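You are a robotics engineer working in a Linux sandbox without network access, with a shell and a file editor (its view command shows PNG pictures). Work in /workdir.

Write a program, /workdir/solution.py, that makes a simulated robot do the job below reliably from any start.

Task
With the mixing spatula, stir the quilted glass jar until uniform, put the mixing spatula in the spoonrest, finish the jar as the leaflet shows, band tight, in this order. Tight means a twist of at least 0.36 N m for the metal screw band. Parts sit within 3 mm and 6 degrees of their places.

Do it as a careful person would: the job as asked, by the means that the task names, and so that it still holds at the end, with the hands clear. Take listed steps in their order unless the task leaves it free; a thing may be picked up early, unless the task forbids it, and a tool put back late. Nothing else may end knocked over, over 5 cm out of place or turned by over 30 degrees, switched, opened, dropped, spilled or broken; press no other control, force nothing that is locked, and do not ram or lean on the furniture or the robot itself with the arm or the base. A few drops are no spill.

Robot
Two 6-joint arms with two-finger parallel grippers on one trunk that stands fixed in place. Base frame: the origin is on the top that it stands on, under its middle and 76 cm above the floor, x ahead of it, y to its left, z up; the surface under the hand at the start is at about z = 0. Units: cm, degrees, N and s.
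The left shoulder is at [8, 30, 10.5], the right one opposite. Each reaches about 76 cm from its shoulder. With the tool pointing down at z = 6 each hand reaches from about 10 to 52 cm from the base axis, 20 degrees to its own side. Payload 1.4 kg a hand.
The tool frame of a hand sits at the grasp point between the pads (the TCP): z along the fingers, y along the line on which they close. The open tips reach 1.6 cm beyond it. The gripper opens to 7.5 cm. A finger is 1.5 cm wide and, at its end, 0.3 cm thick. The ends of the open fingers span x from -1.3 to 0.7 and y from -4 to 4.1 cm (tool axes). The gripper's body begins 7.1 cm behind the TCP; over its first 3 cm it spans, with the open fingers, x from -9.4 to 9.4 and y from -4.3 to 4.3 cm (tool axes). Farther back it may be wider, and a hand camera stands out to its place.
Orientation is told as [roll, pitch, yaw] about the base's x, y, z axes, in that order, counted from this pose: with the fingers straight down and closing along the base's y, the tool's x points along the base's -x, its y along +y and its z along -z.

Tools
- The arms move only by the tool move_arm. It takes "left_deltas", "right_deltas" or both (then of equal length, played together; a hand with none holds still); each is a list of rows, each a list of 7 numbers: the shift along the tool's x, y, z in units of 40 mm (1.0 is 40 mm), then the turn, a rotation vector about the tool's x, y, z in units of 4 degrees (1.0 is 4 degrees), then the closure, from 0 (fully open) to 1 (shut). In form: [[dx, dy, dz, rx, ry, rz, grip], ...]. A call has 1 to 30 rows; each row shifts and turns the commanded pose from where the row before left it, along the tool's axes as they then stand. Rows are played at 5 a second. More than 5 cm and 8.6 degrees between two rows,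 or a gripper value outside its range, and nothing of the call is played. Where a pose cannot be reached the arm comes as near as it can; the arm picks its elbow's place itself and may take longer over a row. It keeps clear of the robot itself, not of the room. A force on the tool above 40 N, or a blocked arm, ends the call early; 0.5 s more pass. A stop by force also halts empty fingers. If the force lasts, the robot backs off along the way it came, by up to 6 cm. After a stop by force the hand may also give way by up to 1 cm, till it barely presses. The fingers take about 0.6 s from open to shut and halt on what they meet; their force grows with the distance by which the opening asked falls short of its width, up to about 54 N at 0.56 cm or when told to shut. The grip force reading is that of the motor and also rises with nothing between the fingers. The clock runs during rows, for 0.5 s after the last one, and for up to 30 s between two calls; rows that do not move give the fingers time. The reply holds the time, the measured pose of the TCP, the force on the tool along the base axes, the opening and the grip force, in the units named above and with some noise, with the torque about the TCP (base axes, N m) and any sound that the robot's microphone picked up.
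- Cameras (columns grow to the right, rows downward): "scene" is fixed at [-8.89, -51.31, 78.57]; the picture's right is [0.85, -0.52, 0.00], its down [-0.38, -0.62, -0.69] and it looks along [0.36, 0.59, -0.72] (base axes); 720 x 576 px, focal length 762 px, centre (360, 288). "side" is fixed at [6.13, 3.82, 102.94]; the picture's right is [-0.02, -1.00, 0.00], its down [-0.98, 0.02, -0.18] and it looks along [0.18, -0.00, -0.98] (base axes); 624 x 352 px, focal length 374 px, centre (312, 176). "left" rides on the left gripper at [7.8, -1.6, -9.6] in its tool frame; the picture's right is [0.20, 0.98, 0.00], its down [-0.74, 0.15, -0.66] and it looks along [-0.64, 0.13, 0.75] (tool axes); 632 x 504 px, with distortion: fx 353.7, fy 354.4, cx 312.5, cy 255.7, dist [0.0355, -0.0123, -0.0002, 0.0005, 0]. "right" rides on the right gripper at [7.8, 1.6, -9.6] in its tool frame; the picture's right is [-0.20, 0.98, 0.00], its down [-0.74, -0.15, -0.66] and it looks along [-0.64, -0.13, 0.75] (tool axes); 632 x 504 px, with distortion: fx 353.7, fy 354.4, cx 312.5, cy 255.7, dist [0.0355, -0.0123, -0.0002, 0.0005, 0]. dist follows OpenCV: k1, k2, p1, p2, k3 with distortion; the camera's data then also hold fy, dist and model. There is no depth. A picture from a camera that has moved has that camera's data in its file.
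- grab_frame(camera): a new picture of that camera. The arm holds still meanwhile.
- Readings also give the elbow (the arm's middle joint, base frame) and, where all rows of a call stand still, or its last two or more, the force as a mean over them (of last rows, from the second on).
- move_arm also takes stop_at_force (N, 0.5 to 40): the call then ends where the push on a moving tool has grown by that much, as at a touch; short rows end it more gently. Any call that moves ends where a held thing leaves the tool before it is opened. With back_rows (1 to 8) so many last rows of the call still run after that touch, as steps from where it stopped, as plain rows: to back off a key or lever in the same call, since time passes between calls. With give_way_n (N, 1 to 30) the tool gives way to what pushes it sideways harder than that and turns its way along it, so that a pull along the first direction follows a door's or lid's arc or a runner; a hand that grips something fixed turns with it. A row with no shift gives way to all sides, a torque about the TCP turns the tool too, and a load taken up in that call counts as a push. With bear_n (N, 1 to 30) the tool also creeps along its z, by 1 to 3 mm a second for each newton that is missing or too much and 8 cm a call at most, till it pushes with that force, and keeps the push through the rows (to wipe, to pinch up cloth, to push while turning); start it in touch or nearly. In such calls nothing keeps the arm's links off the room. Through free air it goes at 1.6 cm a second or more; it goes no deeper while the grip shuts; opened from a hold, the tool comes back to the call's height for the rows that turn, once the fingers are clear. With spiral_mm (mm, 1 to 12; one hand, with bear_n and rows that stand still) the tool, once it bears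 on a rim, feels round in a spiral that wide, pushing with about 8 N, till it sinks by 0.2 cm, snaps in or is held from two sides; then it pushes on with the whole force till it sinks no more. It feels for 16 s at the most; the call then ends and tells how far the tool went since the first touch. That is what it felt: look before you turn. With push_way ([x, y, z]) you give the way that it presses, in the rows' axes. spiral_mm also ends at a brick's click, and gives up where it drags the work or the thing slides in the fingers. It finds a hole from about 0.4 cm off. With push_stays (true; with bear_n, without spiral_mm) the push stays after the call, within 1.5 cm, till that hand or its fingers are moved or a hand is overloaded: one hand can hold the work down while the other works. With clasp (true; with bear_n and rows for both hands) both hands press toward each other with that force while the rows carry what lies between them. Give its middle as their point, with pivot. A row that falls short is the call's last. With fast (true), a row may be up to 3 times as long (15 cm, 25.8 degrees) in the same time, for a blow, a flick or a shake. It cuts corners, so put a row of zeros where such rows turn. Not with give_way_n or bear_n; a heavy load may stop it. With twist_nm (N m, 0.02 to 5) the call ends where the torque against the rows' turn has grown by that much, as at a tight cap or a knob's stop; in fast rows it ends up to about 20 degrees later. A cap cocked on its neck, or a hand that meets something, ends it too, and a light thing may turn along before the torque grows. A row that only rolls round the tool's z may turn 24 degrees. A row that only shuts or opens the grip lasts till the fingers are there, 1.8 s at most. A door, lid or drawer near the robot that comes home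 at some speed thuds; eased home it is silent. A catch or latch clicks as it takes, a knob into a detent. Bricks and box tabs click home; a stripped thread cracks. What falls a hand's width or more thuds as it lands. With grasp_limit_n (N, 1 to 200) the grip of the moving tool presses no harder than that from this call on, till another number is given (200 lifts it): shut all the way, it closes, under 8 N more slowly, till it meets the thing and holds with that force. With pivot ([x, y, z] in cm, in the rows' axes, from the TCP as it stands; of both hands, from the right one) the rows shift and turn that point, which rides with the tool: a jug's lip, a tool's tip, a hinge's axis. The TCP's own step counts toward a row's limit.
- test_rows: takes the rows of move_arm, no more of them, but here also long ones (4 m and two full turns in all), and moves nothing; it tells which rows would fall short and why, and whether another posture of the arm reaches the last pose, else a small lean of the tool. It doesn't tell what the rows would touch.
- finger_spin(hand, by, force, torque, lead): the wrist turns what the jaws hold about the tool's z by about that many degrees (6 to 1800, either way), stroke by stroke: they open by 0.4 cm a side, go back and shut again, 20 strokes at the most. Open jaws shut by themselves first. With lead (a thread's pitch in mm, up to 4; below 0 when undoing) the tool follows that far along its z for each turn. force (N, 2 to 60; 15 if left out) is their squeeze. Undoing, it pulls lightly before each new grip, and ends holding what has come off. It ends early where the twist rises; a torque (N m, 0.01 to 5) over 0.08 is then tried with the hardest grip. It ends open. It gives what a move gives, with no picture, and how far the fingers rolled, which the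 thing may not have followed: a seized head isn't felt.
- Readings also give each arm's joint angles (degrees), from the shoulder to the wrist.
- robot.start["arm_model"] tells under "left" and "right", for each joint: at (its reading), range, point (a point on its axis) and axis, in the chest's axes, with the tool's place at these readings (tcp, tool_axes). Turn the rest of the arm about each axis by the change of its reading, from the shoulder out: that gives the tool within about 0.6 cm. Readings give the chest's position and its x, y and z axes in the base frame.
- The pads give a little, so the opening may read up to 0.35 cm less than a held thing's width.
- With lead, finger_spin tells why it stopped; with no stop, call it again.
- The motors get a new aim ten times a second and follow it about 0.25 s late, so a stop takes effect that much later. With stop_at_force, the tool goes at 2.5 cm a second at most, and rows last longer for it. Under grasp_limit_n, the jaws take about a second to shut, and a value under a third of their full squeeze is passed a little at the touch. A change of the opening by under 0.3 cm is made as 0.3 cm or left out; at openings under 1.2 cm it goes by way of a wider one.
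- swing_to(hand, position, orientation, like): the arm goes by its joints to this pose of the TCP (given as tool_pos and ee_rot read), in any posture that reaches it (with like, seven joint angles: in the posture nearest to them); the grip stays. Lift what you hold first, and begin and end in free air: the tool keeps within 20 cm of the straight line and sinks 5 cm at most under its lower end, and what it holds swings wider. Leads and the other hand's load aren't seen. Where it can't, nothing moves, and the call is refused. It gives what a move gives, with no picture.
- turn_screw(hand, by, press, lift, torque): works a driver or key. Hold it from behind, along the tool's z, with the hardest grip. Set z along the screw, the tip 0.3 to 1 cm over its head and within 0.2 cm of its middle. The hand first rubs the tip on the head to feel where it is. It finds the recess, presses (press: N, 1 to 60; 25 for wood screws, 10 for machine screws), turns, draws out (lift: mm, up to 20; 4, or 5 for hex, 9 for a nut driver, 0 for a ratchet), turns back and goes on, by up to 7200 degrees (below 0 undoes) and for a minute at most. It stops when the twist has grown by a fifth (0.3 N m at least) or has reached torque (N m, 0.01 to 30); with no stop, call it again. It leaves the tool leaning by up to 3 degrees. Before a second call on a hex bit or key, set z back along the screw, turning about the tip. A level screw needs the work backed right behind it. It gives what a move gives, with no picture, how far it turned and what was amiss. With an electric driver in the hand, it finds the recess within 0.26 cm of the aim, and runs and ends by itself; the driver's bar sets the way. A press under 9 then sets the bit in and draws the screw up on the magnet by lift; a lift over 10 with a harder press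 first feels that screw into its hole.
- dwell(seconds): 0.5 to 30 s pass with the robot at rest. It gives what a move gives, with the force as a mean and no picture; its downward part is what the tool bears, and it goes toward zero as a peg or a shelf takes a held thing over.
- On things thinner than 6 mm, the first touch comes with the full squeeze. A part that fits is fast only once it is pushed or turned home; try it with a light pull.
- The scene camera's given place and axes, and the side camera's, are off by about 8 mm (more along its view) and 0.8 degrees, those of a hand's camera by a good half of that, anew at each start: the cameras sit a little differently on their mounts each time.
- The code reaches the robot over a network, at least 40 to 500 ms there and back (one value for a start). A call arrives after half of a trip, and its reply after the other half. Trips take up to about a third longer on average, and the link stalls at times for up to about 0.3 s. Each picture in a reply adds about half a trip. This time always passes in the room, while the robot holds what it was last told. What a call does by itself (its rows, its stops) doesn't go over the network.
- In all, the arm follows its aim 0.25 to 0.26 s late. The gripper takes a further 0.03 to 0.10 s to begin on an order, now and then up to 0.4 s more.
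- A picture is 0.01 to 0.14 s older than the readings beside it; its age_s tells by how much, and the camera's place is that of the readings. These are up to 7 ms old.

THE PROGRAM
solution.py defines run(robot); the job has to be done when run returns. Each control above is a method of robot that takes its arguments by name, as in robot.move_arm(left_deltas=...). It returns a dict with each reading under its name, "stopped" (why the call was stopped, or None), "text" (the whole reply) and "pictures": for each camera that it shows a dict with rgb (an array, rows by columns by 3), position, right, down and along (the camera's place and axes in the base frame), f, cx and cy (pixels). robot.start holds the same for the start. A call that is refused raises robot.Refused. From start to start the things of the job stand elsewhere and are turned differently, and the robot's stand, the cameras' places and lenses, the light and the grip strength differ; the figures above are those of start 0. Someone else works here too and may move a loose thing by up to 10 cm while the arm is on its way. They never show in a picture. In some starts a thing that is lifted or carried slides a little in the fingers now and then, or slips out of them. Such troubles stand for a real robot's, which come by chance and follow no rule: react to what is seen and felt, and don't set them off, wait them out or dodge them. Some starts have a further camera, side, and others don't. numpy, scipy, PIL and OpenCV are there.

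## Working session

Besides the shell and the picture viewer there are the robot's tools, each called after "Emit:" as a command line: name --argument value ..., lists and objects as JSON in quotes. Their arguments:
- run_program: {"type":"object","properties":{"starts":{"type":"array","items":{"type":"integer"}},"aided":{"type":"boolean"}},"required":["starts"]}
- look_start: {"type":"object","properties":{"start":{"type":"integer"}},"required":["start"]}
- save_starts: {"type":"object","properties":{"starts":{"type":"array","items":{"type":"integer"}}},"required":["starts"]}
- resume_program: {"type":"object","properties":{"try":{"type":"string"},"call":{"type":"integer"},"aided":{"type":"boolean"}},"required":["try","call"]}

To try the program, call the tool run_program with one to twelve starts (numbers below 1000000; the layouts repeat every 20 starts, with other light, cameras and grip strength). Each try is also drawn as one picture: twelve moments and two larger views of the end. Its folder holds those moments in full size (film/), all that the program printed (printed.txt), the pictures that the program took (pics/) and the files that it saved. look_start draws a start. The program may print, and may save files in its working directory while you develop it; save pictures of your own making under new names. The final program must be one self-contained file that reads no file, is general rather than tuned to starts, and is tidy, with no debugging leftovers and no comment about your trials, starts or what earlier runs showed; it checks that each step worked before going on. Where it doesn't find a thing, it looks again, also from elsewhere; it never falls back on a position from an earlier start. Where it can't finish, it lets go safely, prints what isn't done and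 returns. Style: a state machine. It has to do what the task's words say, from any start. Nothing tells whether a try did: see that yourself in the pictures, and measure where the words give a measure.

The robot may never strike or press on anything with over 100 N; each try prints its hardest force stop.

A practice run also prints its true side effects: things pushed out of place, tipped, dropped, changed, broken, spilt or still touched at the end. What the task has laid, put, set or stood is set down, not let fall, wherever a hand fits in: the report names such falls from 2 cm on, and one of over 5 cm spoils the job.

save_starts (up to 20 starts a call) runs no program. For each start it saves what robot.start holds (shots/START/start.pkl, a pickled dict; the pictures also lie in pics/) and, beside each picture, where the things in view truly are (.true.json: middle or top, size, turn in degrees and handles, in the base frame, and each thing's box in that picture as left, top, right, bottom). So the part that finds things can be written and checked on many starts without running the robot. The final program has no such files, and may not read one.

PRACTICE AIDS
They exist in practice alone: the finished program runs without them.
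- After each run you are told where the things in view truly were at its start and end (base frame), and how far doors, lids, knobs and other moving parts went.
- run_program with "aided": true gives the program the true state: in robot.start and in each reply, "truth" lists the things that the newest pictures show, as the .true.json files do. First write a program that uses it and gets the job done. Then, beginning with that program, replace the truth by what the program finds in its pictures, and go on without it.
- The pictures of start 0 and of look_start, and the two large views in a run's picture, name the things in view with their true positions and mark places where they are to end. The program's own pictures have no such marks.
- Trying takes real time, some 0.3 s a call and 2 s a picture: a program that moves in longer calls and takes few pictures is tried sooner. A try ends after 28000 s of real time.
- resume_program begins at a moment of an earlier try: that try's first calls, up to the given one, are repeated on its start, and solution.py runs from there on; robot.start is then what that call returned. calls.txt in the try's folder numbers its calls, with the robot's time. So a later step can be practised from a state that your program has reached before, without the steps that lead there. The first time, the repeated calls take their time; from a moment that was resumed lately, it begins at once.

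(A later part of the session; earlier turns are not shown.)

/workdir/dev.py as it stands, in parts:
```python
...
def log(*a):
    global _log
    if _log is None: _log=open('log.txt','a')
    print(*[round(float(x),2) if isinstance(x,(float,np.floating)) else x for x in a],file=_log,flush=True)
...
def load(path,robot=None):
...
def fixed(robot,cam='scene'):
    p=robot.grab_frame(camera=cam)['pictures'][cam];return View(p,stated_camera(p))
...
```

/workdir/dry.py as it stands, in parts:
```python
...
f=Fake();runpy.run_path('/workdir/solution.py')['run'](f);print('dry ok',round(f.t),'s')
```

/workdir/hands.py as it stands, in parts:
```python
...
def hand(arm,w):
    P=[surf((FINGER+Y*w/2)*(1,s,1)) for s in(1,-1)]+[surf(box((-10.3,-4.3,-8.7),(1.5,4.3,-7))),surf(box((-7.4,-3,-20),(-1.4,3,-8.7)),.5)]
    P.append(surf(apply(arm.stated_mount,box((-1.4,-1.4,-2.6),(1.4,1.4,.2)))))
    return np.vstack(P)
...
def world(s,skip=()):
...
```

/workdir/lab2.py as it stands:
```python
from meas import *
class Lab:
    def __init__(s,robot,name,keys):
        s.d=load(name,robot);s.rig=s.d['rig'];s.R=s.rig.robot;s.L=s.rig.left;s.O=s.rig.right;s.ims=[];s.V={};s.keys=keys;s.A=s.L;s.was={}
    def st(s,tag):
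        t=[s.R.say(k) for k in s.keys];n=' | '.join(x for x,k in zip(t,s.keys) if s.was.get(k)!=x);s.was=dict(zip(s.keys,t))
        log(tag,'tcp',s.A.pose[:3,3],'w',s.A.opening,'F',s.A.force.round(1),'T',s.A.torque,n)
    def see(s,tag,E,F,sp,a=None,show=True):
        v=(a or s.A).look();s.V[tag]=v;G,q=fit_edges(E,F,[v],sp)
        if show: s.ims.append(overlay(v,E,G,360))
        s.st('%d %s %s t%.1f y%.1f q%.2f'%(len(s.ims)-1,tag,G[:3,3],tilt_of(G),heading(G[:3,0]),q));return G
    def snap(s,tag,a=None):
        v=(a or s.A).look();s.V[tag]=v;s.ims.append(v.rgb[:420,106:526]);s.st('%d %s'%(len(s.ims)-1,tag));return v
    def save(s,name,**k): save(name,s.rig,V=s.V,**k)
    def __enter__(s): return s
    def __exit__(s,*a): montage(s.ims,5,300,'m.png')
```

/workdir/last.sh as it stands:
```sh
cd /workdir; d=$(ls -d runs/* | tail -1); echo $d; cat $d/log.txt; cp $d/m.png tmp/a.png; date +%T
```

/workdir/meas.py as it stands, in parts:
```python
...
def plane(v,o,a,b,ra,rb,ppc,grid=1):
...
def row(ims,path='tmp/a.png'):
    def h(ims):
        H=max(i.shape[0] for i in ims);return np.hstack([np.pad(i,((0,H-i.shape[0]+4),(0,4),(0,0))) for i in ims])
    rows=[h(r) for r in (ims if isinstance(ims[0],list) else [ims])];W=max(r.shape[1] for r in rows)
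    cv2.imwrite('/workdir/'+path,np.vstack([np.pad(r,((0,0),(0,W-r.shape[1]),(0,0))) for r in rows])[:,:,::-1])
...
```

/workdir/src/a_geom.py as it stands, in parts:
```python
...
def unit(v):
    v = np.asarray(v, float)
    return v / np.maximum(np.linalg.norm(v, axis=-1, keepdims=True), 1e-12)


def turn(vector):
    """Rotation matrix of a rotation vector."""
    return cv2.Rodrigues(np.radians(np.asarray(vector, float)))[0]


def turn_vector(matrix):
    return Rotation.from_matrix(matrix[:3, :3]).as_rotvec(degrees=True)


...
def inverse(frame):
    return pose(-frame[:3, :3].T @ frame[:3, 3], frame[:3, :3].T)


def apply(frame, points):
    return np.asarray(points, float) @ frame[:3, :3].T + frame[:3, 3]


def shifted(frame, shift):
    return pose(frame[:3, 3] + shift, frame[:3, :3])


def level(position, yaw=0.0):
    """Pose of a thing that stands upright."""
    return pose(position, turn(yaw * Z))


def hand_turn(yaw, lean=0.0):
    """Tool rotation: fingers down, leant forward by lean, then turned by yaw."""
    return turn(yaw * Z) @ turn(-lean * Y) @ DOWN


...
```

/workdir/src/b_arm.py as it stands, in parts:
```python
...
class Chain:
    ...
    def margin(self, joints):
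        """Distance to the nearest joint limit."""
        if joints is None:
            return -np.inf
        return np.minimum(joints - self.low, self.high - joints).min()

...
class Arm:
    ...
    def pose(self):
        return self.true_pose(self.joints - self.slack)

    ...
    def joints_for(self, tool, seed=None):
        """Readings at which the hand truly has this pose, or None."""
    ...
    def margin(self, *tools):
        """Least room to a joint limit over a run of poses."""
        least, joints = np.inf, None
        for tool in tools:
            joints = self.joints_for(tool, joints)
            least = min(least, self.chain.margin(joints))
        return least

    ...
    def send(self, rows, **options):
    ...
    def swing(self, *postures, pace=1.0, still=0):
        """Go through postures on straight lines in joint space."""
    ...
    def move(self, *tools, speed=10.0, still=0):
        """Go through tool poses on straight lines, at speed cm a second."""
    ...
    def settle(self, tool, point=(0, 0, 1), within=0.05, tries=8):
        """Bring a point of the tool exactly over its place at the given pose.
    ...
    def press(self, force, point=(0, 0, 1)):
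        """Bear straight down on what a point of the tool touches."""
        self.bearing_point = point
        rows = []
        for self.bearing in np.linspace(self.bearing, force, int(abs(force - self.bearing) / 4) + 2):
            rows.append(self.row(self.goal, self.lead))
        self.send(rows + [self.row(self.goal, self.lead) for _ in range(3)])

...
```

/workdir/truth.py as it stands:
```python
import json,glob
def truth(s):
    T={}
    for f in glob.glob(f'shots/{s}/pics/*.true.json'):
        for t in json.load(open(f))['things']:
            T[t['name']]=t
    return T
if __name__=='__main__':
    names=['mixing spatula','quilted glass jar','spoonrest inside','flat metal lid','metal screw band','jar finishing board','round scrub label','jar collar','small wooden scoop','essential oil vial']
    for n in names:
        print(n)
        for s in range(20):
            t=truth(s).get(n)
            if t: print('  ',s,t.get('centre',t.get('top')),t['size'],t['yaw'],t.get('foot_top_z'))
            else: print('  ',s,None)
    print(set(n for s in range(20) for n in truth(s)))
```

View /workdir/tmp/a.png

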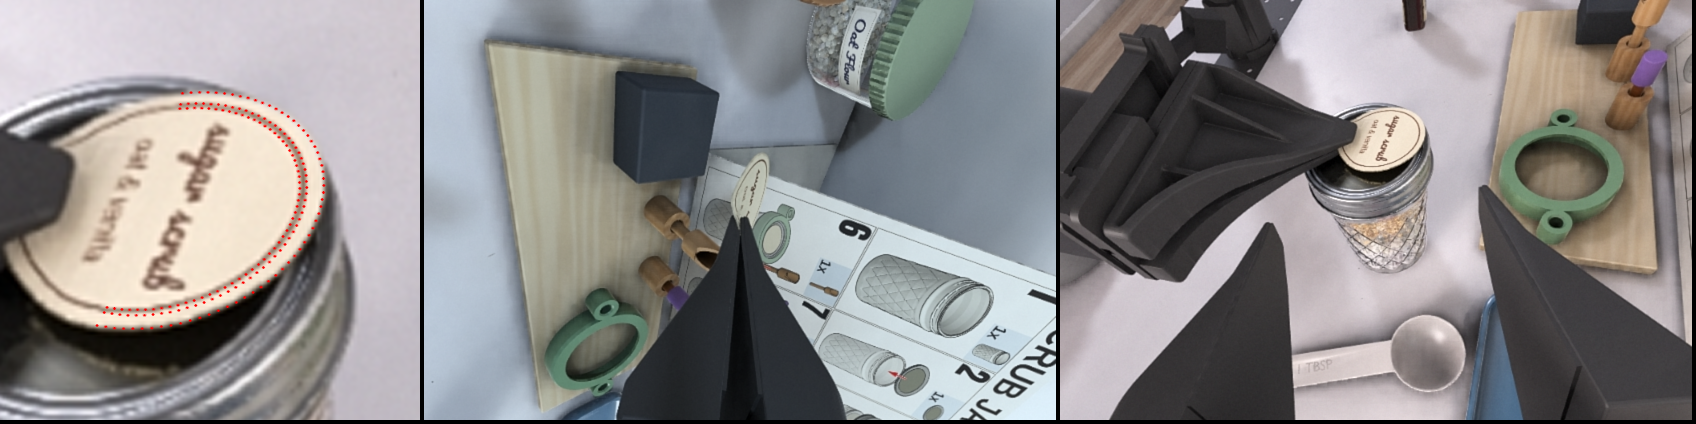

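```bash
cd /workdir && cat > solution.py <<'E'
import sys; sys.path.insert(0,'/workdir')
from lab2 import *
def run(robot):
    with Lab(robot,'032_start8/prelabel',('label','band')) as b:
        L,R=b.L,b.O;band=b.d['band'];lab=b.d['lab'];TIP=(0,0,1.55)
        top=level(band[:3,3]+1.35*Z,0)
        def obs(t): v=b.snap(t,R);b.ims[-1]=plane(v,top[:3,3],X,Y,(-4.5,4.5),(-4,5),40,0)
        def P(F,w,x=-.55,z=.35,pitch=50,roll=0,y=0): return F@pose((x,y,z),turn(roll*X)@turn(pitch*Y)@hand_turn(5,90)@turn(90*Z))@pose((0,-w/2,-1.55))
        def jaws(ws,f,**k):
            rows=[]
            for w in ws:
                L.closure=1-w/7.5;g=L.joints_for(f(w),L.goal);rows.append(L.row(g,np.clip(L.lead+5*(g-L.goal),-FRICTION,FRICTION)))
            L.send(rows,**k)
        L.move(P(lab,3,z=2),P(lab,3),speed=3,still=1)
        jaws((2.6,2.2,1.8,1.4,1,.6,0,0,0),lambda w:P(lab,w),grasp_limit_n=54)
        dy=apply(inverse(lab)@L.pose,TIP)[1];log('dy',dy)
        L.move(*[P(lab,0,z=z,roll=r) for z,r in((1.3,0),(1.4,-12),(1.5,12),(1.8,0))],speed=4)
        L.move(P(lab,0,z=9,pitch=40),P(top,0,x=1,y=12,z=3,pitch=40),P(top,0,x=-1.3,y=dy,z=1.9,pitch=40),still=2)
        def meas(tag):
            tip=apply(L.pose,TIP);F=b.see(tag,LABEL_FRONT,pose(tip,turn(15*Y))@pose((1.3,-dy,-.1)),[.25,.08,.08,4,8,0],R)
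            log('  tip',tip,'in label',apply(inverse(F),tip),'rot',turn_vector(F),'edge-top',apply(F,2.4*X)-top[:3,3]);return F
        F=meas('lab');e=apply(F,2.4*X)
        T=shifted(L.pose,top[:3,3]+[2.4,0,.5]-e);pt=apply(inverse(L.pose),e)
        L.move(T,speed=2);L.settle(T,pt);F=meas('lab2')
        tip=apply(L.pose,TIP)-top[:3,3];x=2.4-np.linalg.norm((apply(F,2.4*X)-apply(L.pose,TIP))[[0,2]]);y=tip[1]
        b.save('labelhover',band=band,x=x,y=y)
        L.dip(tip[2]-.35,TIP);obs('down');log('tip',apply(L.pose,TIP)-top[:3,3],x)
        b.save('labeldown',band=band,x=x,y=y)
        x,y,_=apply(L.pose,TIP)-top[:3,3]
        L.move(P(top,0,x,.3,60,y=y),speed=3,still=1);obs('p60')
        jaws((.4,.8,1.2,1.6,2,2),lambda w:P(top,-w,x,.3,60,y=y));obs('open')
        for k in(.5,1,1.5,2.5): L.move(P(top,-2,x-k,.3+.4*k,60,y=y),speed=2,still=1);obs('back')
        b.save('labelfree',band=band)
E
cp solution.py tmp/label4.py; python3 dry.py
```

```text
saved labelhover call 206
saved labeldown call 208
saved labelfree call 220
dry ok 29 s
```

Emit:
resume_program --try "032_start8" --call 199 --aided true

```text
start 8: the program ran to its end; ended at 391 s after 23 calls; force stops 0; side effects: scrub jar tipped; jar label is still touched; picture: runs/036_start8/film.png
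truly, at the start (base frame, cm): mixing spatula middle [24.7, -13.4, 0.3], turned -8.0 degrees; quilted glass jar middle [31.1, 5.1, 5.1], turned -90.0 degrees; spoonrest inside top [42.0, -7.5, 0.4], turned -90.0 degrees; flat metal lid middle [26.0, 14.8, 2.1], turned -86.0 degrees; round scrub label middle [42.6, 30.9, 3.9], turned -88.0 degrees; jar collar middle [41.9, 12.6, 1.7], turned -88.0 degrees; small wooden scoop middle [46.0, 24.6, 4.5], turned -88.0 degrees; essential oil vial middle [46.1, 19.1, 3.6], turned -88.0 degrees; metal screw band middle [28.5, 24.9, 0.8], turned -60.0 degrees; jar finishing board middle [42.5, 20.0, 2.0], turned -88.0 degrees; lid middle [33.5, 41.5, 7.5], turned -80.0 degrees; vanilla cap middle [26.0, 34.5, 9.8], turned -78.0 degrees; medium measuring spoon middle [30.9, -25.0, 0.6], turned 7.0 degrees; small measuring spoon middle [29.1, -29.9, 0.5], turned -2.0 degrees; lavender oil bottle middle [33.5, 41.5, 4.0], turned -80.0 degrees; vanilla extract bottle middle [26.0, 34.5, 5.1], turned -78.0 degrees
truly, at the end (base frame, cm): mixing spatula middle [24.7, -13.4, 0.3], turned -8.0 degrees; quilted glass jar middle [21.4, 2.1, 3.3], turned 108.0 degrees; spoonrest inside top [42.0, -7.5, 0.4], turned -90.0 degrees; flat metal lid middle [16.3, 1.2, 3.7], turned 108.0 degrees; round scrub label middle [26.6, 4.6, 10.0], turned -74.0 degrees; jar collar middle [44.5, 13.9, 0.8], turned -69.0 degrees; small wooden scoop middle [36.3, 14.8, 4.8], turned -124.0 degrees; essential oil vial middle [36.4, 9.3, 3.9], turned -94.0 degrees; metal screw band middle [16.9, 1.3, 3.7], turned -83.0 degrees; jar finishing board middle [32.3, 10.1, 3.1], turned -87.0 degrees; large measuring spoon middle [31.6, -7.4, 0.9], turned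 -7.0 degrees; wooden lid rest middle [26.0, 14.8, 1.0], turned -85.0 degrees; spoonrest middle [42.0, -7.5, 0.6], turned -90.0 degrees; medium measuring spoon middle [30.9, -25.0, 0.6], turned 7.0 degrees; jar leaflet middle [59.5, 7.6, 13.3], turned -90.0 degrees; vanilla cap middle [26.0, 34.5, 9.8], turned -78.0 degrees
saved labelhover call 208
saved labeldown call 210
saved labelfree call 222
```

```bash
cd /workdir && bash last.sh
```

```text
runs/036_start8
dy -0.11
0 lab [30.22  5.36 11.46] t5.4 y0.2 q0.86 tcp [27.85  5.12 12.85] w 0.04 F [ 0.1  1.5 -0.4] T [0.   0.05 0.02] label [30.6, 5.5, 12.0] y-93.0 t5 | band [16.9, 1.3, 3.7] y-83.0 t85
  tip [29.03  5.25 11.86] in label [-1.21 -0.12  0.29] rot [-2.12  4.97  0.24] edge-top [2.22 0.09 1.07]
1 lab2 [30.43  5.22 10.78] t5.6 y0.1 q0.86 tcp [28.04  5.01 12.23] w 0.04 F [ 0.2 -1.4  0.8] T [0.01 0.03 0.01] label [30.8, 5.4, 11.3] y-93.0 t5
  tip [29.22  5.15 11.23] in label [-1.25 -0.08  0.33] rot [-1.53  5.35  0.17] edge-top [ 2.43 -0.05  0.38]
saved labelhover call 208
2 down tcp [28.05  4.97 11.52] w 0.04 F [0.1 0.8 0.4] T [0. 0. 0.] label [30.8, 5.4, 10.6] y-93.0 t5
tip [-1.17 -0.13  0.34] -1.26
saved labeldown call 210
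3 p60 tcp [28.39  5.06 11.64] w 0.04 F [-1.   1.5 -0.2] T [0.   0.02 0.02] label [30.5, 5.4, 10.0] y-91.0 t24
4 open tcp [29.19  5.12 12.16] w 1.94 F [-0.9  1.2 -1.3] T [-0.02  0.    0.02] label [29.7, 5.2, 9.0] y-90.0 t82
5 back tcp [28.76  5.11 12.32] w 1.94 F [-0.3  0.3 -0.6] T [-0.05  0.03 -0.01] label [29.4, 5.0, 9.1] y-94.0 t75
6 back tcp [28.27  4.99 12.63] w 1.94 F [ 1.4 -1.2 -1.3] T [-0.03  0.04 -0.01] label [27.9, 4.7, 9.5] y-72.0 t117
7 back tcp [27.8   4.92 12.86] w 1.94 F [ 0.3 -0.5  0.7] T [-0.01  0.02 -0.05] label [28.1, 4.7, 9.6] y-84.0 t96
8 back tcp [26.79  4.99 13.22] w 1.94 F [ 0.2 -0.4  0.1] T [-0.04  0.03 -0.03] label [27.6, 4.7, 10.0] y-100.0 t70
saved labelfree call 222
20:53:14
```

View /workdir/runs/036_start8/film.png

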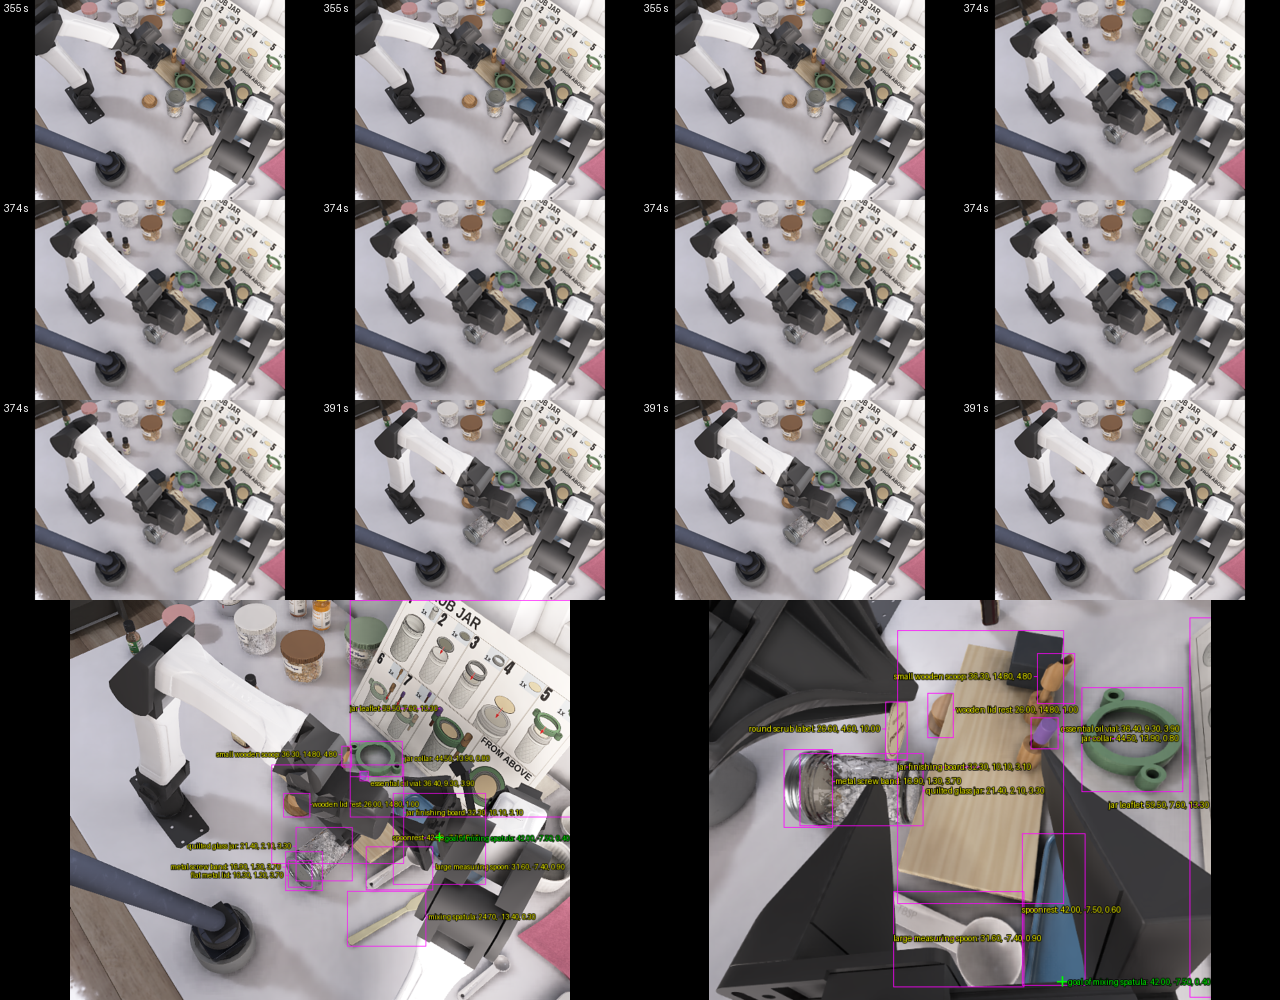

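```bash
cd /workdir; for r in 032 033 034; do echo == $r; cut -c1-210 runs/${r}_start8/log.txt | sed 's/T \[[^]]*\]//' | head -24; done
```

```text
== 032
0 label [42.35 30.7   3.71] t0.0 y2.0 q0.88 tcp [38.16 30.18  7.77] w 2.99 F [ 0.2  0.  -0.2]  label [42.6, 30.9, 3.9] y-88.0 t0 | board [42.5, 20.0, 2.0] y-88.0 t0
saved prelabel call 199
1 in tcp [39.62 30.47  4.27] w 2.99 F [ 0.3 -0.6  0.9]  
2 w1.4 tcp [40.18 30.38  4.55] w 1.55 F [-1.  -0.8  0.2]  
3 w1 tcp [40.22 30.4   4.64] w 1.24 F [-0.7 -0.1 -0.4]  label [42.7, 31.0, 4.1] y-89.0 t0 | board [42.6, 20.1, 2.0] y-89.0 t0
4 w0.6 tcp [40.65 30.43  4.98] w 0.52 F [-0.2 -0.1  0.3]  label [42.9, 31.0, 4.2] y-89.0 t0 | board [42.7, 20.1, 2.0] y-89.0 t0
5 w0 tcp [40.7  30.46  5.1 ] w 0.04 F [-0.5  1.3  0.1]  label [42.8, 31.0, 4.3] y-89.0 t0
6 z1 tcp [40.51 30.54  5.19] w 0.04 F [-0.7 -0.1 -1.9]  label [42.6, 31.1, 4.3] y-88.0 t0 | board [42.5, 20.2, 2.0] y-88.0 t0
7 z1.6 tcp [40.25 30.67  5.29] w 0.04 F [ 0.1 -0.6 -2.3]  label [42.3, 31.2, 4.4] y-88.0 t0 | board [42.2, 20.3, 2.0] y-88.0 t0
8 z2.4 tcp [40.36 30.69  5.93] w 0.04 F [-0.5 -0.1 -3. ]  label [42.4, 31.2, 5.0] y-88.0 t5 | board [42.2, 20.4, 2.5] y-88.0 t5
9 z3.4 tcp [40.53 30.69  6.82] w 0.04 F [-0.9  0.1 -3.6]  label [42.5, 31.3, 5.9] y-88.0 t12 | board [42.1, 20.4, 3.3] y-88.0 t12
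10 z5 tcp [40.89 30.75  8.34] w 0.04 F [-0.6 -0.4 -4.4]  label [42.8, 31.4, 7.0] y-88.0 t23 | board [42.0, 20.5, 4.6] y-88.0 t23
saved labelheld call 219
== 033
0 shut tcp [40.77 30.48  5.12] w 0.05 F [-2.  -0.1  0.4]  label [43.0, 31.1, 4.3] y-88.0 t9 | board [42.7, 20.1, 2.0] y-89.0 t0
saved pinched call 202
1 {'z': 1.0} tcp [40.73 30.47  5.79] w 0.05 F [-0.2  0.3 -0.9]  label [42.9, 31.1, 4.8] y-89.0 t12
2 {'z': 0.5, 'roll': -8} tcp [40.84 30.68  5.46] w 0.05 F [ 0.8 -0.7 -0.1]  label [43.1, 31.1, 4.8] y-89.0 t12
3 {'z': 0.5, 'roll': -16} tcp [40.88 30.92  5.47] w 0.05 F [ 1.3 -0.3 -0.2]  label [43.1, 31.1, 4.8] y-89.0 t18
4 {'z': 0.5, 'roll': -24} tcp [40.89 31.03  5.47] w 0.05 F [0.  0.1 1.9]  label [43.2, 31.1, 4.8] y-90.0 t26
5 {'z': 0.5, 'roll': 10} tcp [40.87 30.21  5.35] w 0.05 F [-1.9  0.5  0.8]  label [43.1, 31.1, 4.5] y-89.0 t17
6 {'z': 0.5, 'yaw': 12} tcp [40.82 30.28  5.2 ] w 0.13 F [-1.2 -1.1  1.8]  label [43.0, 31.1, 4.3] y-84.0 t0
7 {'z': 0.6, 'pitch': 75} tcp [41.48 30.44  5.61] w 0.07 F [-1.7  0.3 -0.5]  label [43.0, 31.1, 4.4] y-84.0 t0
8 {'z': 0.8, 'x': 0, 'pitch': 100} tcp [42.58 30.55  5.77] w 0.05 F [-2.6  1.  -1.8]  label [43.3, 31.1, 4.4] y-85.0 t0 | board [42.8, 20.1, 2.0] y-90.0 t0
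== 034
0 lift15 tcp [40.1  30.58  5.26] w 0.04 F [-0.1  0.1 -3.9]  label [42.2, 31.2, 4.3] y-88.0 t0 | board [42.2, 20.3, 2.0] y-88.0 t0
   grip None
1 54 tcp [40.1  30.58  5.26] w 0.04 F [ 0.4  0.  -2.8]  label [42.2, 31.2, 4.4] y-88.0 t0
   grip None
2 {'z': 1.5} tcp [39.96 30.63  5.31] w 0.04 F [-0.2 -0.4 -3.1]  label [42.0, 31.2, 4.4] y-88.0 t0 | board [42.1, 20.3, 2.0] y-88.0 t0
   grip None
3 {'z': 1.3, 'roll': -8} tcp [40.39 30.83  5.6 ] w 0.04 F [0.6 0.2 0.4]  label [42.5, 31.3, 5.0] y-86.0 t8 | board [42.4, 20.5, 2.0] y-87.0 t0
   grip None
4 {'z': 1.3, 'roll': -16} tcp [40.79 30.94  6.2 ] w 0.04 F [ 0.6 -0.2 -0.3]  label [43.0, 31.1, 5.5] y-86.0 t15
   grip None
5 {'z': 1.3, 'roll': 12} tcp [40.88 30.18  6.04] w 0.04 F [-0.4  1.1 -0.3]  label [43.0, 31.1, 5.2] y-86.0 t14
   grip None
6 {'z': 1.3, 'x': -1.3} tcp [40.02 30.5   6.14] w 0.04 F [ 0.3 -0.8 -0.4]  label [42.1, 31.1, 5.4] y-87.0 t8
   grip None
7 {'z': 1.3, 'pitch': 25} tcp [40.31 30.51  5.48] w 0.04 F [0. 0. 0.]  label [42.9, 31.2, 5.2] y-86.0 t13
   grip None
8 {'z': 1.3, 'pitch': 85} tcp [41.52 30.58  6.45] w 0.04 F [-1.4  0.2 -0.3]  label [42.6, 31.2, 5.2] y-87.0 t27
   grip None
```

```bash
cd /workdir && cat > t.py <<'E'
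from hands import *
d=load('032_start8/prelabel');L,R=d['rig'].left,d['rig'].right;lab=d['lab']
g,dist=world(8,('collar',))
def P(F,w,x=-.55,z=.35,pitch=50,roll=0,y=0): return F@pose((x,y,z),turn(roll*X)@turn(pitch*Y)@hand_turn(5,90)@turn(90*Z))@pose((0,-w/2,-1.55))
HL=hand(L,3);HR=hand(R,0);HR=HR[HR[:,2]<-2]
tree=cKDTree(np.vstack([apply(P(lab,0,z=z,pitch=p,roll=r),HL) for z,p,r in((.3,50,0),(3,50,0),(1.5,50,12),(1.5,50,-12))]))
print('R now',R.goal)
for pt in((42,12.6),(38.6,16.5),(39.5,19),(42,21),(42,25)):
  out=[]
  for top in(0,1):
    for h in range(40,150,10):
      for lean in range(0,60,5):
        rot=hand_turn(h-180,-lean) if top else hand_turn(h,lean)
        T=pose([*pt,.9],rot)@pose((0,0,-1.55));q=R.joints_for(T,np.array([55,26,72,79,25,93.]) if top else None)
        m=R.chain.margin(q)
        if m<2: continue
        W=apply(T,HR);c=tree.query(W)[0].min();s=dist(W);k=W[np.hypot(W[:,0]-42,W[:,1]-12.6)<5.8,2];k=k.min()-2.4 if len(k) else 9
        out.append((round(min(c,float(s.split()[1])+.5,k+1.5),1),top,h,lean,round(c,1),s,q.round().astype(int).tolist()))
  out.sort(reverse=True);print(pt)
  for t in(0,1): print('  ',[o for o in out if o[1]==t][:2])
E
python3 t.py | sed 's/np.float64//g'
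```

```text
R now [ 19.07  25.19 103.79  51.45  18.07  84.47]
(42, 12.6)
   [((2.2), 0, 110, 40, (3.3), 'table 2.2', [42, 59, 42, 59, 52, -65]), ((2.2), 0, 110, 35, (2.2), 'table 2.5', [43, 64, 31, 67, 56, -65])]
   [(1.1, 1, 110, 25, (2.2), 'leaf 0.6', [38, 59, 46, 64, 65, 107]), ((1.1), 1, 110, 20, (1.1), 'leaf 1.2', [40, 62, 39, 70, 69, 108])]
(38.6, 16.5)
   [(0.9, 0, 120, 50, (1.3), 'table 0.4', [44, 64, 36, 61, 40, -72]), (0.9, 0, 110, 50, (1.3), 'table 0.4', [45, 52, 59, 39, 44, -57])]
   [((0.5), 1, 110, 35, (0.6), 'table 0.5', [42, 54, 61, 48, 56, 113]), ((0.2), 1, 120, 35, (0.2), 'table 0.5', [41, 66, 37, 66, 54, 100])]
(39.5, 19)
   [(0.0, 0, 110, 50, (0.0), 'table -0.5', [46, 60, 45, 45, 45, -56]), ((0.0), 0, 110, 45, (0.0), 'table 0.7', [47, 65, 33, 55, 49, -57])]
   [((-0.0), 1, 110, 40, (0.1), 'table -0.1', [42, 60, 53, 47, 52, 115]), ((0.0), 1, 110, 35, (0.0), 'table 0.5', [43, 62, 46, 54, 56, 115])]
(42, 21)
   [((0.0), 0, 90, 45, (0.0), 'table 0.7', [49, 61, 44, 36, 61, -34]), ((0.0), 0, 90, 40, (0.0), 'vial 1.5', [50, 73, 16, 55, 64, -36])]
   [(-1.4, 1, 110, 45, (2.2), 'leaf -1.9', [41, 72, 32, 53, 47, 116])]
(42, 25)
   [((0.0), 0, 80, 45, (0.0), 'vial 0.5', [53, 71, 24, 40, 69, -23]), ((0.0), 0, 70, 45, (0.0), 'vial 1.4', [55, 65, 37, 32, 77, -14])]
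   []
```

```bash
cd /workdir && cat > lablab.py <<'E'
from lab2 import *
TIP=(0,0,1.55)
def P(F,w,x=-.55,z=.35,pitch=50,roll=0,y=0,yaw=0): return F@pose((x,y,z),turn(yaw*Z)@turn(roll*X)@turn(pitch*Y)@hand_turn(5,90)@turn(90*Z))@pose((0,-w/2,-1.55))
def jaws(L,ws,f,**k):
    rows=[]
    for w in ws:
        L.closure=1-w/7.5;g=L.joints_for(f(w),L.goal);rows.append(L.row(g,np.clip(L.lead+5*(g-L.goal),-FRICTION,FRICTION)))
    L.send(rows,**k)
E
cat > solution.py <<'E'
import sys; sys.path.insert(0,'/workdir')
from lablab import *
def run(robot):
    with Lab(robot,'032_start8/prelabel',('label','board')) as b:
        L,R=b.L,b.O;band=b.d['band'];lab=b.d['lab']
        def obs(t): v=b.snap(t,R);b.ims[-1]=plane(v,lab[:3,3],X,Z,(-4.5,4.5),(-3,6),40,0)
        qobs=R.goal.copy()
        T=pose([41.7,12.4,.8],hand_turn(110,40))@pose((0,0,-1.55));R.closure=1.
        q=R.joints_for(shifted(T,[0,-4,9]));R.swing(R.goal-[0,15,0,0,-10,0],q-[8,10,0,0,0,0],q);R.move(shifted(T,3*Z),T,speed=5);R.dip(.4,TIP);R.goal=R.joints;R.press(18,TIP)
        log('R',R.force,apply(R.pose,TIP))
        L.move(P(lab,3,z=2),P(lab,3),speed=3,still=1)
        jaws(L,(2.6,2.2,1.8,1.4,1,.6,0,0,0),lambda w:P(lab,w),grasp_limit_n=54);obs('shut')
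        b.save('pinched',band=band,lab=lab,qobs=qobs)
        for z in(1,1.6,2.2,2.8,3.4,4,4.6):
            L.move(P(lab,0,z=z),speed=2,still=3);obs('z%.1f'%z)
        b.ims.append(fixed(b.R).rgb[20:400,200:580])
        b.save('lifted',band=band,lab=lab,qobs=qobs)
E
python3 dry.py
```

```text
saved pinched call 207
saved lifted call 222
dry ok 36 s
```

Emit:
resume_program --try "032_start8" --call 199 --aided true

```text
start 8: the program ran to its end; ended at 396 s after 23 calls; force stops 0; side effects: finish board is still touched; jar label is still touched; picture: runs/037_start8/film.png
truly, at the start (base frame, cm): mixing spatula middle [24.7, -13.4, 0.3], turned -8.0 degrees; quilted glass jar middle [31.1, 5.1, 5.1], turned -90.0 degrees; spoonrest inside top [42.0, -7.5, 0.4], turned -90.0 degrees; flat metal lid middle [26.0, 14.8, 2.1], turned -86.0 degrees; round scrub label middle [42.6, 30.9, 3.9], turned -88.0 degrees; jar collar middle [41.9, 12.6, 1.7], turned -88.0 degrees; small wooden scoop middle [46.0, 24.6, 4.5], turned -88.0 degrees; essential oil vial middle [46.1, 19.1, 3.6], turned -88.0 degrees; metal screw band middle [28.5, 24.9, 0.8], turned -60.0 degrees; jar finishing board middle [42.5, 20.0, 2.0], turned -88.0 degrees; lid middle [33.5, 41.5, 7.5], turned -80.0 degrees; vanilla cap middle [26.0, 34.5, 9.8], turned -78.0 degrees; medium measuring spoon middle [30.9, -25.0, 0.6], turned 7.0 degrees; small measuring spoon middle [29.1, -29.9, 0.5], turned -2.0 degrees; lavender oil bottle middle [33.5, 41.5, 4.0], turned -80.0 degrees; vanilla extract bottle middle [26.0, 34.5, 5.1], turned -78.0 degrees
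truly, at the end (base frame, cm): mixing spatula middle [24.7, -13.4, 0.3], turned -8.0 degrees; quilted glass jar middle [30.7, 5.5, 5.1], turned -157.0 degrees; spoonrest inside top [42.0, -7.5, 0.4], turned -90.0 degrees; flat metal lid middle [30.7, 5.4, 10.2], turned -156.0 degrees; round scrub label middle [41.9, 31.0, 6.7], turned -85.0 degrees; jar collar middle [41.5, 12.8, 1.6], turned -85.0 degrees; small wooden scoop middle [44.8, 25.2, 4.5], turned -86.0 degrees; essential oil vial middle [45.3, 19.7, 3.6], turned -86.0 degrees; metal screw band middle [30.7, 5.5, 9.7], turned -64.0 degrees; jar finishing board middle [41.6, 20.3, 2.0], turned -85.0 degrees; lid middle [33.5, 41.5, 7.5], turned -80.0 degrees; lavender oil bottle middle [33.5, 41.5, 4.0], turned -80.0 degrees; vanilla cap middle [26.0, 34.5, 9.8], turned -78.0 degrees; vanilla extract bottle middle [26.0, 34.5, 5.1], turned -78.0 degrees; brown sugar tub lid middle [48.5, 43.5, 7.2], turned -76.0 degrees; brown sugar tub middle [48.5, 43.5, 3.8], turned -76.0 degrees
saved pinched call 207
saved lifted call 222
```

```bash
cd /workdir && bash last.sh
```

```text
runs/037_start8
R [ 0.51 -0.01 18.92] [41.37 12.14  0.6 ]
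0 shut tcp [40.71 30.46  5.24] w 0.04 F [-5.1 -0.9  3.1] T [ 0.03 -0.06 -0.11] label [43.1, 31.0, 4.3] y-89.0 t0 | board [42.8, 20.1, 2.0] y-89.0 t0
saved pinched call 207
1 z1.0 tcp [40.59 30.5   5.38] w 0.04 F [ 2.6 -0.1 -3.8] T [ 0.15 -0.05  0.04] label [42.9, 31.0, 4.3] y-89.0 t0 | board [42.7, 20.1, 2.0] y-89.0 t0
2 z1.6 tcp [40.39 30.53  5.44] w 0.04 F [ 2.9 -0.4 -5.6] T [ 0.12 -0.06  0.06] label [42.6, 31.1, 4.3] y-89.0 t0 | board [42.5, 20.2, 2.0] y-89.0 t0
3 z2.2 tcp [39.92 30.57  5.48] w 0.04 F [ 2.4 -0.2 -6.3] T [0.   0.03 0.06] label [42.1, 31.2, 4.3] y-87.0 t0 | board [42.2, 20.2, 2.0] y-87.0 t0
4 z2.8 tcp [39.46 30.58  5.55] w 0.04 F [ 1.6 -0.2 -7.4] T [ 0.05 -0.02  0.19] label [41.6, 31.2, 4.3] y-86.0 t0 | board [41.9, 20.3, 2.0] y-86.0 t0
5 z3.4 tcp [39.26 30.57  5.72] w 0.04 F [ 1.9  0.  -7.8] T [-0.03  0.    0.18] label [41.3, 31.2, 4.4] y-86.0 t0 | board [41.8, 20.3, 2.0] y-86.0 t0
6 z4.0 tcp [39.14 30.53  6.13] w 0.04 F [ 1.7 -0.4 -8.1] T [ 0.01 -0.02  0.17] label [41.2, 31.2, 4.8] y-85.0 t1 | board [41.7, 20.3, 2.2] y-85.0 t1
7 z4.6 tcp [39.02 30.47  6.53] w 0.04 F [ 1.4 -0.5 -8.2] T [0.07 0.02 0.13] label [41.1, 31.1, 5.2] y-85.0 t2 | board [41.6, 20.3, 2.5] y-85.0 t2
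saved lifted call 222
21:03:53
```

View /workdir/tmp/a.png

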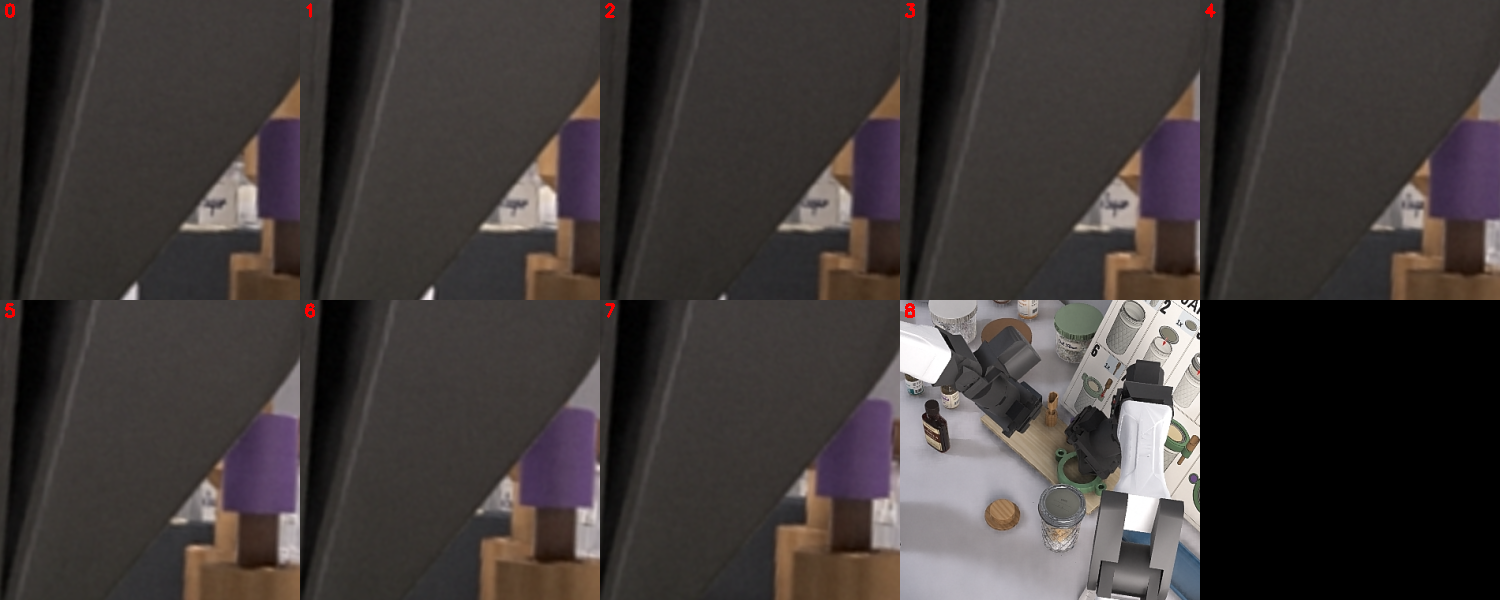

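```bash
cd /workdir; cat > t.py <<'E'
from meas import *
import glob
d=load('036_start8/labelfree');V=d['V'];v=V['down']
ims=[]
for k in('lab2','p60','open','back'):
    ims.append(plane(V[k],[29.5,5.2,10.5],X,unit([0,.68,.73]),(-4.5,4.5),(-4.5,4.5),42,0))
d=load('037_start8/lifted');
fs=sorted(glob.glob('runs/034_start8/pics/*left*'));fs=[f for f in fs if not f.endswith('json')];print(len(fs))
im2=[cv2.resize(cv2.imread(f)[110:270,240:400,::-1],(378,378),interpolation=cv2.INTER_CUBIC) for f in (fs[-7],fs[-6],fs[-3],fs[-1])]
row([ims,im2])
E
python3 t.py
```

```text
9
```

View /workdir/tmp/a.png

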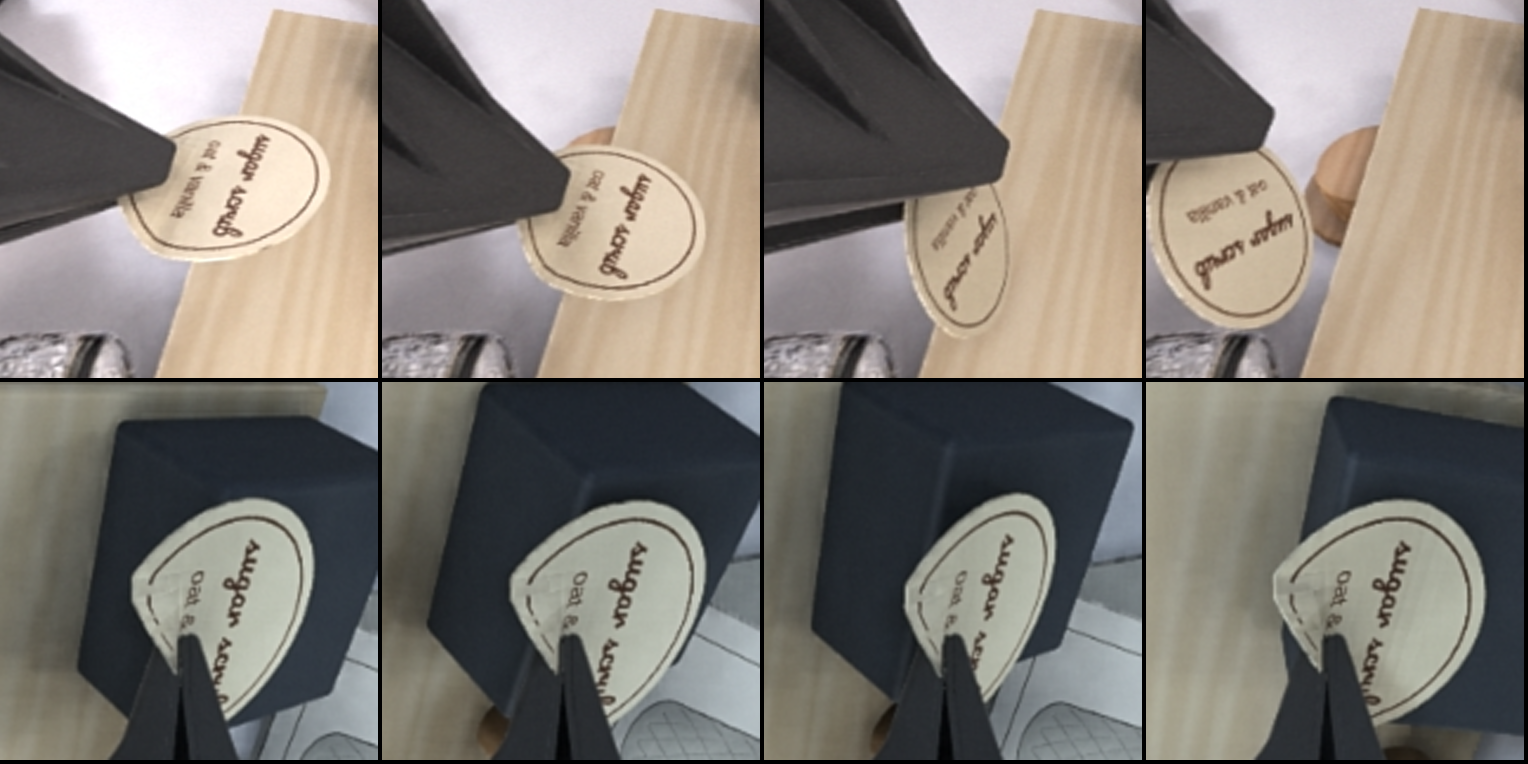

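```bash
cd /workdir && cat > solution.py <<'E'
import sys; sys.path.insert(0,'/workdir')
from lablab import *
def run(robot):
    with Lab(robot,'037_start8/pinched',('label','board')) as b:
        L,R=b.L,b.O;lab=b.d['lab']
        def obs(t): v=b.snap(t);b.ims[-1]=v.rgb[110:270,240:400]
        for k in(dict(pitch=70,z=.6,x=-.6),dict(pitch=90,z=.8,x=-.6),dict(pitch=100,z=1.2,x=-.3),dict(pitch=100,z=1.6,x=0),dict(pitch=100,z=2,x=.4),dict(pitch=100,z=2.5,x=.8),dict(pitch=100,z=3,x=1.2),dict(pitch=100,z=3.6,x=1.6),dict(pitch=100,z=4.4,x=1.8)):
            L.move(P(lab,0,**k),speed=2,still=3);obs(str(list(k.values())))
E
python3 dry.py
```

```text
Traceback (most recent call last):
  File "/workdir/dry.py", line 28, in <module>
    f=Fake();runpy.run_path('/workdir/solution.py')['run'](f);print('dry ok',round(f.t),'s')
             ~~~~~~~~~~~~~~~~~~~~~~~~~~~~~~~~~~~~~~~~~~~~~^^^
  File "/workdir/solution.py", line 8, in run
    L.move(P(lab,0,**k),speed=2,still=3);obs(str(list(k.values())))
    ~~~~~~^^^^^^^^^^^^^^^^^^^^^^^^^^^^^^
  File "/workdir/src/b_arm.py", line 250, in move
    self.follow(path, still)
    ~~~~~~~~~~~^^^^^^^^^^^^^
  File "/workdir/src/b_arm.py", line 238, in follow
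    raise StepFailed(f"the {self.side} hand cannot reach {tool[:3, 3].round(1)}")
core.StepFailed: the left hand cannot reach [44.3 30.6  9.1]
```

Emit:
resume_program --try "037_start8" --call 207 --aided true

```text
start 8: the program crashed; ended at 400 s after 16 calls; force stops 0; side effects: finish board is still touched; jar label is still touched; picture: runs/038_start8/film.png
truly, at the start (base frame, cm): mixing spatula middle [24.7, -13.4, 0.3], turned -8.0 degrees; quilted glass jar middle [31.1, 5.1, 5.1], turned -90.0 degrees; spoonrest inside top [42.0, -7.5, 0.4], turned -90.0 degrees; flat metal lid middle [26.0, 14.8, 2.1], turned -86.0 degrees; round scrub label middle [42.6, 30.9, 3.9], turned -88.0 degrees; jar collar middle [41.9, 12.6, 1.7], turned -88.0 degrees; small wooden scoop middle [46.0, 24.6, 4.5], turned -88.0 degrees; essential oil vial middle [46.1, 19.1, 3.6], turned -88.0 degrees; metal screw band middle [28.5, 24.9, 0.8], turned -60.0 degrees; jar finishing board middle [42.5, 20.0, 2.0], turned -88.0 degrees; lid middle [33.5, 41.5, 7.5], turned -80.0 degrees; vanilla cap middle [26.0, 34.5, 9.8], turned -78.0 degrees; medium measuring spoon middle [30.9, -25.0, 0.6], turned 7.0 degrees; small measuring spoon middle [29.1, -29.9, 0.5], turned -2.0 degrees; lavender oil bottle middle [33.5, 41.5, 4.0], turned -80.0 degrees; vanilla extract bottle middle [26.0, 34.5, 5.1], turned -78.0 degrees
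truly, at the end (base frame, cm): mixing spatula middle [24.7, -13.4, 0.3], turned -8.0 degrees; quilted glass jar middle [30.7, 5.5, 5.1], turned -157.0 degrees; spoonrest inside top [42.0, -7.5, 0.4], turned -90.0 degrees; flat metal lid middle [30.7, 5.4, 10.2], turned -156.0 degrees; round scrub label middle [44.6, 31.1, 6.2], turned -88.0 degrees; jar collar middle [42.0, 12.7, 1.7], turned -89.0 degrees; small wooden scoop middle [46.3, 24.7, 4.5], turned -90.0 degrees; essential oil vial middle [46.4, 19.2, 3.6], turned -90.0 degrees; metal screw band middle [30.7, 5.5, 9.7], turned -64.0 degrees; jar finishing board middle [42.8, 20.1, 2.0], turned -89.0 degrees; brown sugar tub lid middle [48.5, 43.5, 7.2], turned -76.0 degrees; brown sugar tub middle [48.5, 43.5, 3.8], turned -76.0 degrees; lid middle [33.5, 41.5, 7.5], turned -80.0 degrees; lavender oil bottle middle [33.5, 41.5, 4.0], turned -80.0 degrees; wooden lid rest middle [26.0, 14.8, 1.0], turned -86.0 degrees; jar leaflet middle [59.5, 7.6, 13.3], turned -90.0 degrees
Traceback (most recent call last):
  File "solution.py", line 8, in run
    L.move(P(lab,0,**k),speed=2,still=3);obs(str(list(k.values())))
    ~~~~~~^^^^^^^^^^^^^^^^^^^^^^^^^^^^^^
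  File "/workdir/src/b_arm.py", line 250, in move
    self.follow(path, still)
    ~~~~~~~~~~~^^^^^^^^^^^^^
  File "/workdir/src/b_arm.py", line 238, in follow
    raise StepFailed(f"the {self.side} hand cannot reach {tool[:3, 3].round(1)}")
core.StepFailed: the left hand cannot reach [44.3 30.6  9.1]
```

```bash
cd /workdir && bash last.sh
```

```text
runs/038_start8
0 [70, 0.6, -0.6] tcp [41.31 30.51  5.7 ] w 0.04 F [-1.7 -0.1  0.2] T [ 0.07 -0.07 -0.16] label [43.1, 31.0, 4.4] y-89.0 t0 | board [42.8, 20.1, 2.0] y-89.0 t0
1 [90, 0.8, -0.6] tcp [41.96 30.54  5.86] w 0.04 F [-1.2  0.4 -1. ] T [ 0.03 -0.03 -0.14] 
2 [100, 1.2, -0.3] tcp [42.34 30.56  5.97] w 0.04 F [-2.7  0.4 -1.9] T [-0.04 -0.01 -0.2 ] label [43.0, 31.0, 4.4] y-89.0 t0
3 [100, 1.6, 0] tcp [42.38 30.55  6.05] w 0.04 F [-2.7  0.3 -2.5] T [-0.01 -0.04 -0.19] 
4 [100, 2, 0.4] tcp [42.71 30.56  6.36] w 0.02 F [-2.4  0.1 -1.7] T [-0.01  0.   -0.04] label [43.3, 31.0, 4.6] y-88.0 t7
5 [100, 2.5, 0.8] tcp [43.34 30.58  7.39] w 0.02 F [-1.6 -0.  -0.6] T [-0.01 -0.01  0.03] label [43.9, 31.0, 5.3] y-88.0 t32
6 [100, 3, 1.2] tcp [43.75 30.59  8.16] w 0.02 F [-2.5  0.5 -0.7] T [ 0.03 -0.02 -0.01] label [44.2, 31.0, 5.7] y-88.0 t43
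7 [100, 3.6, 1.6] tcp [44.24 30.58  8.78] w 0.02 F [-2.3  0.3 -0.7] T [ 0.03 -0.01 -0.01] label [44.6, 31.1, 6.2] y-88.0 t46
21:46:51
```

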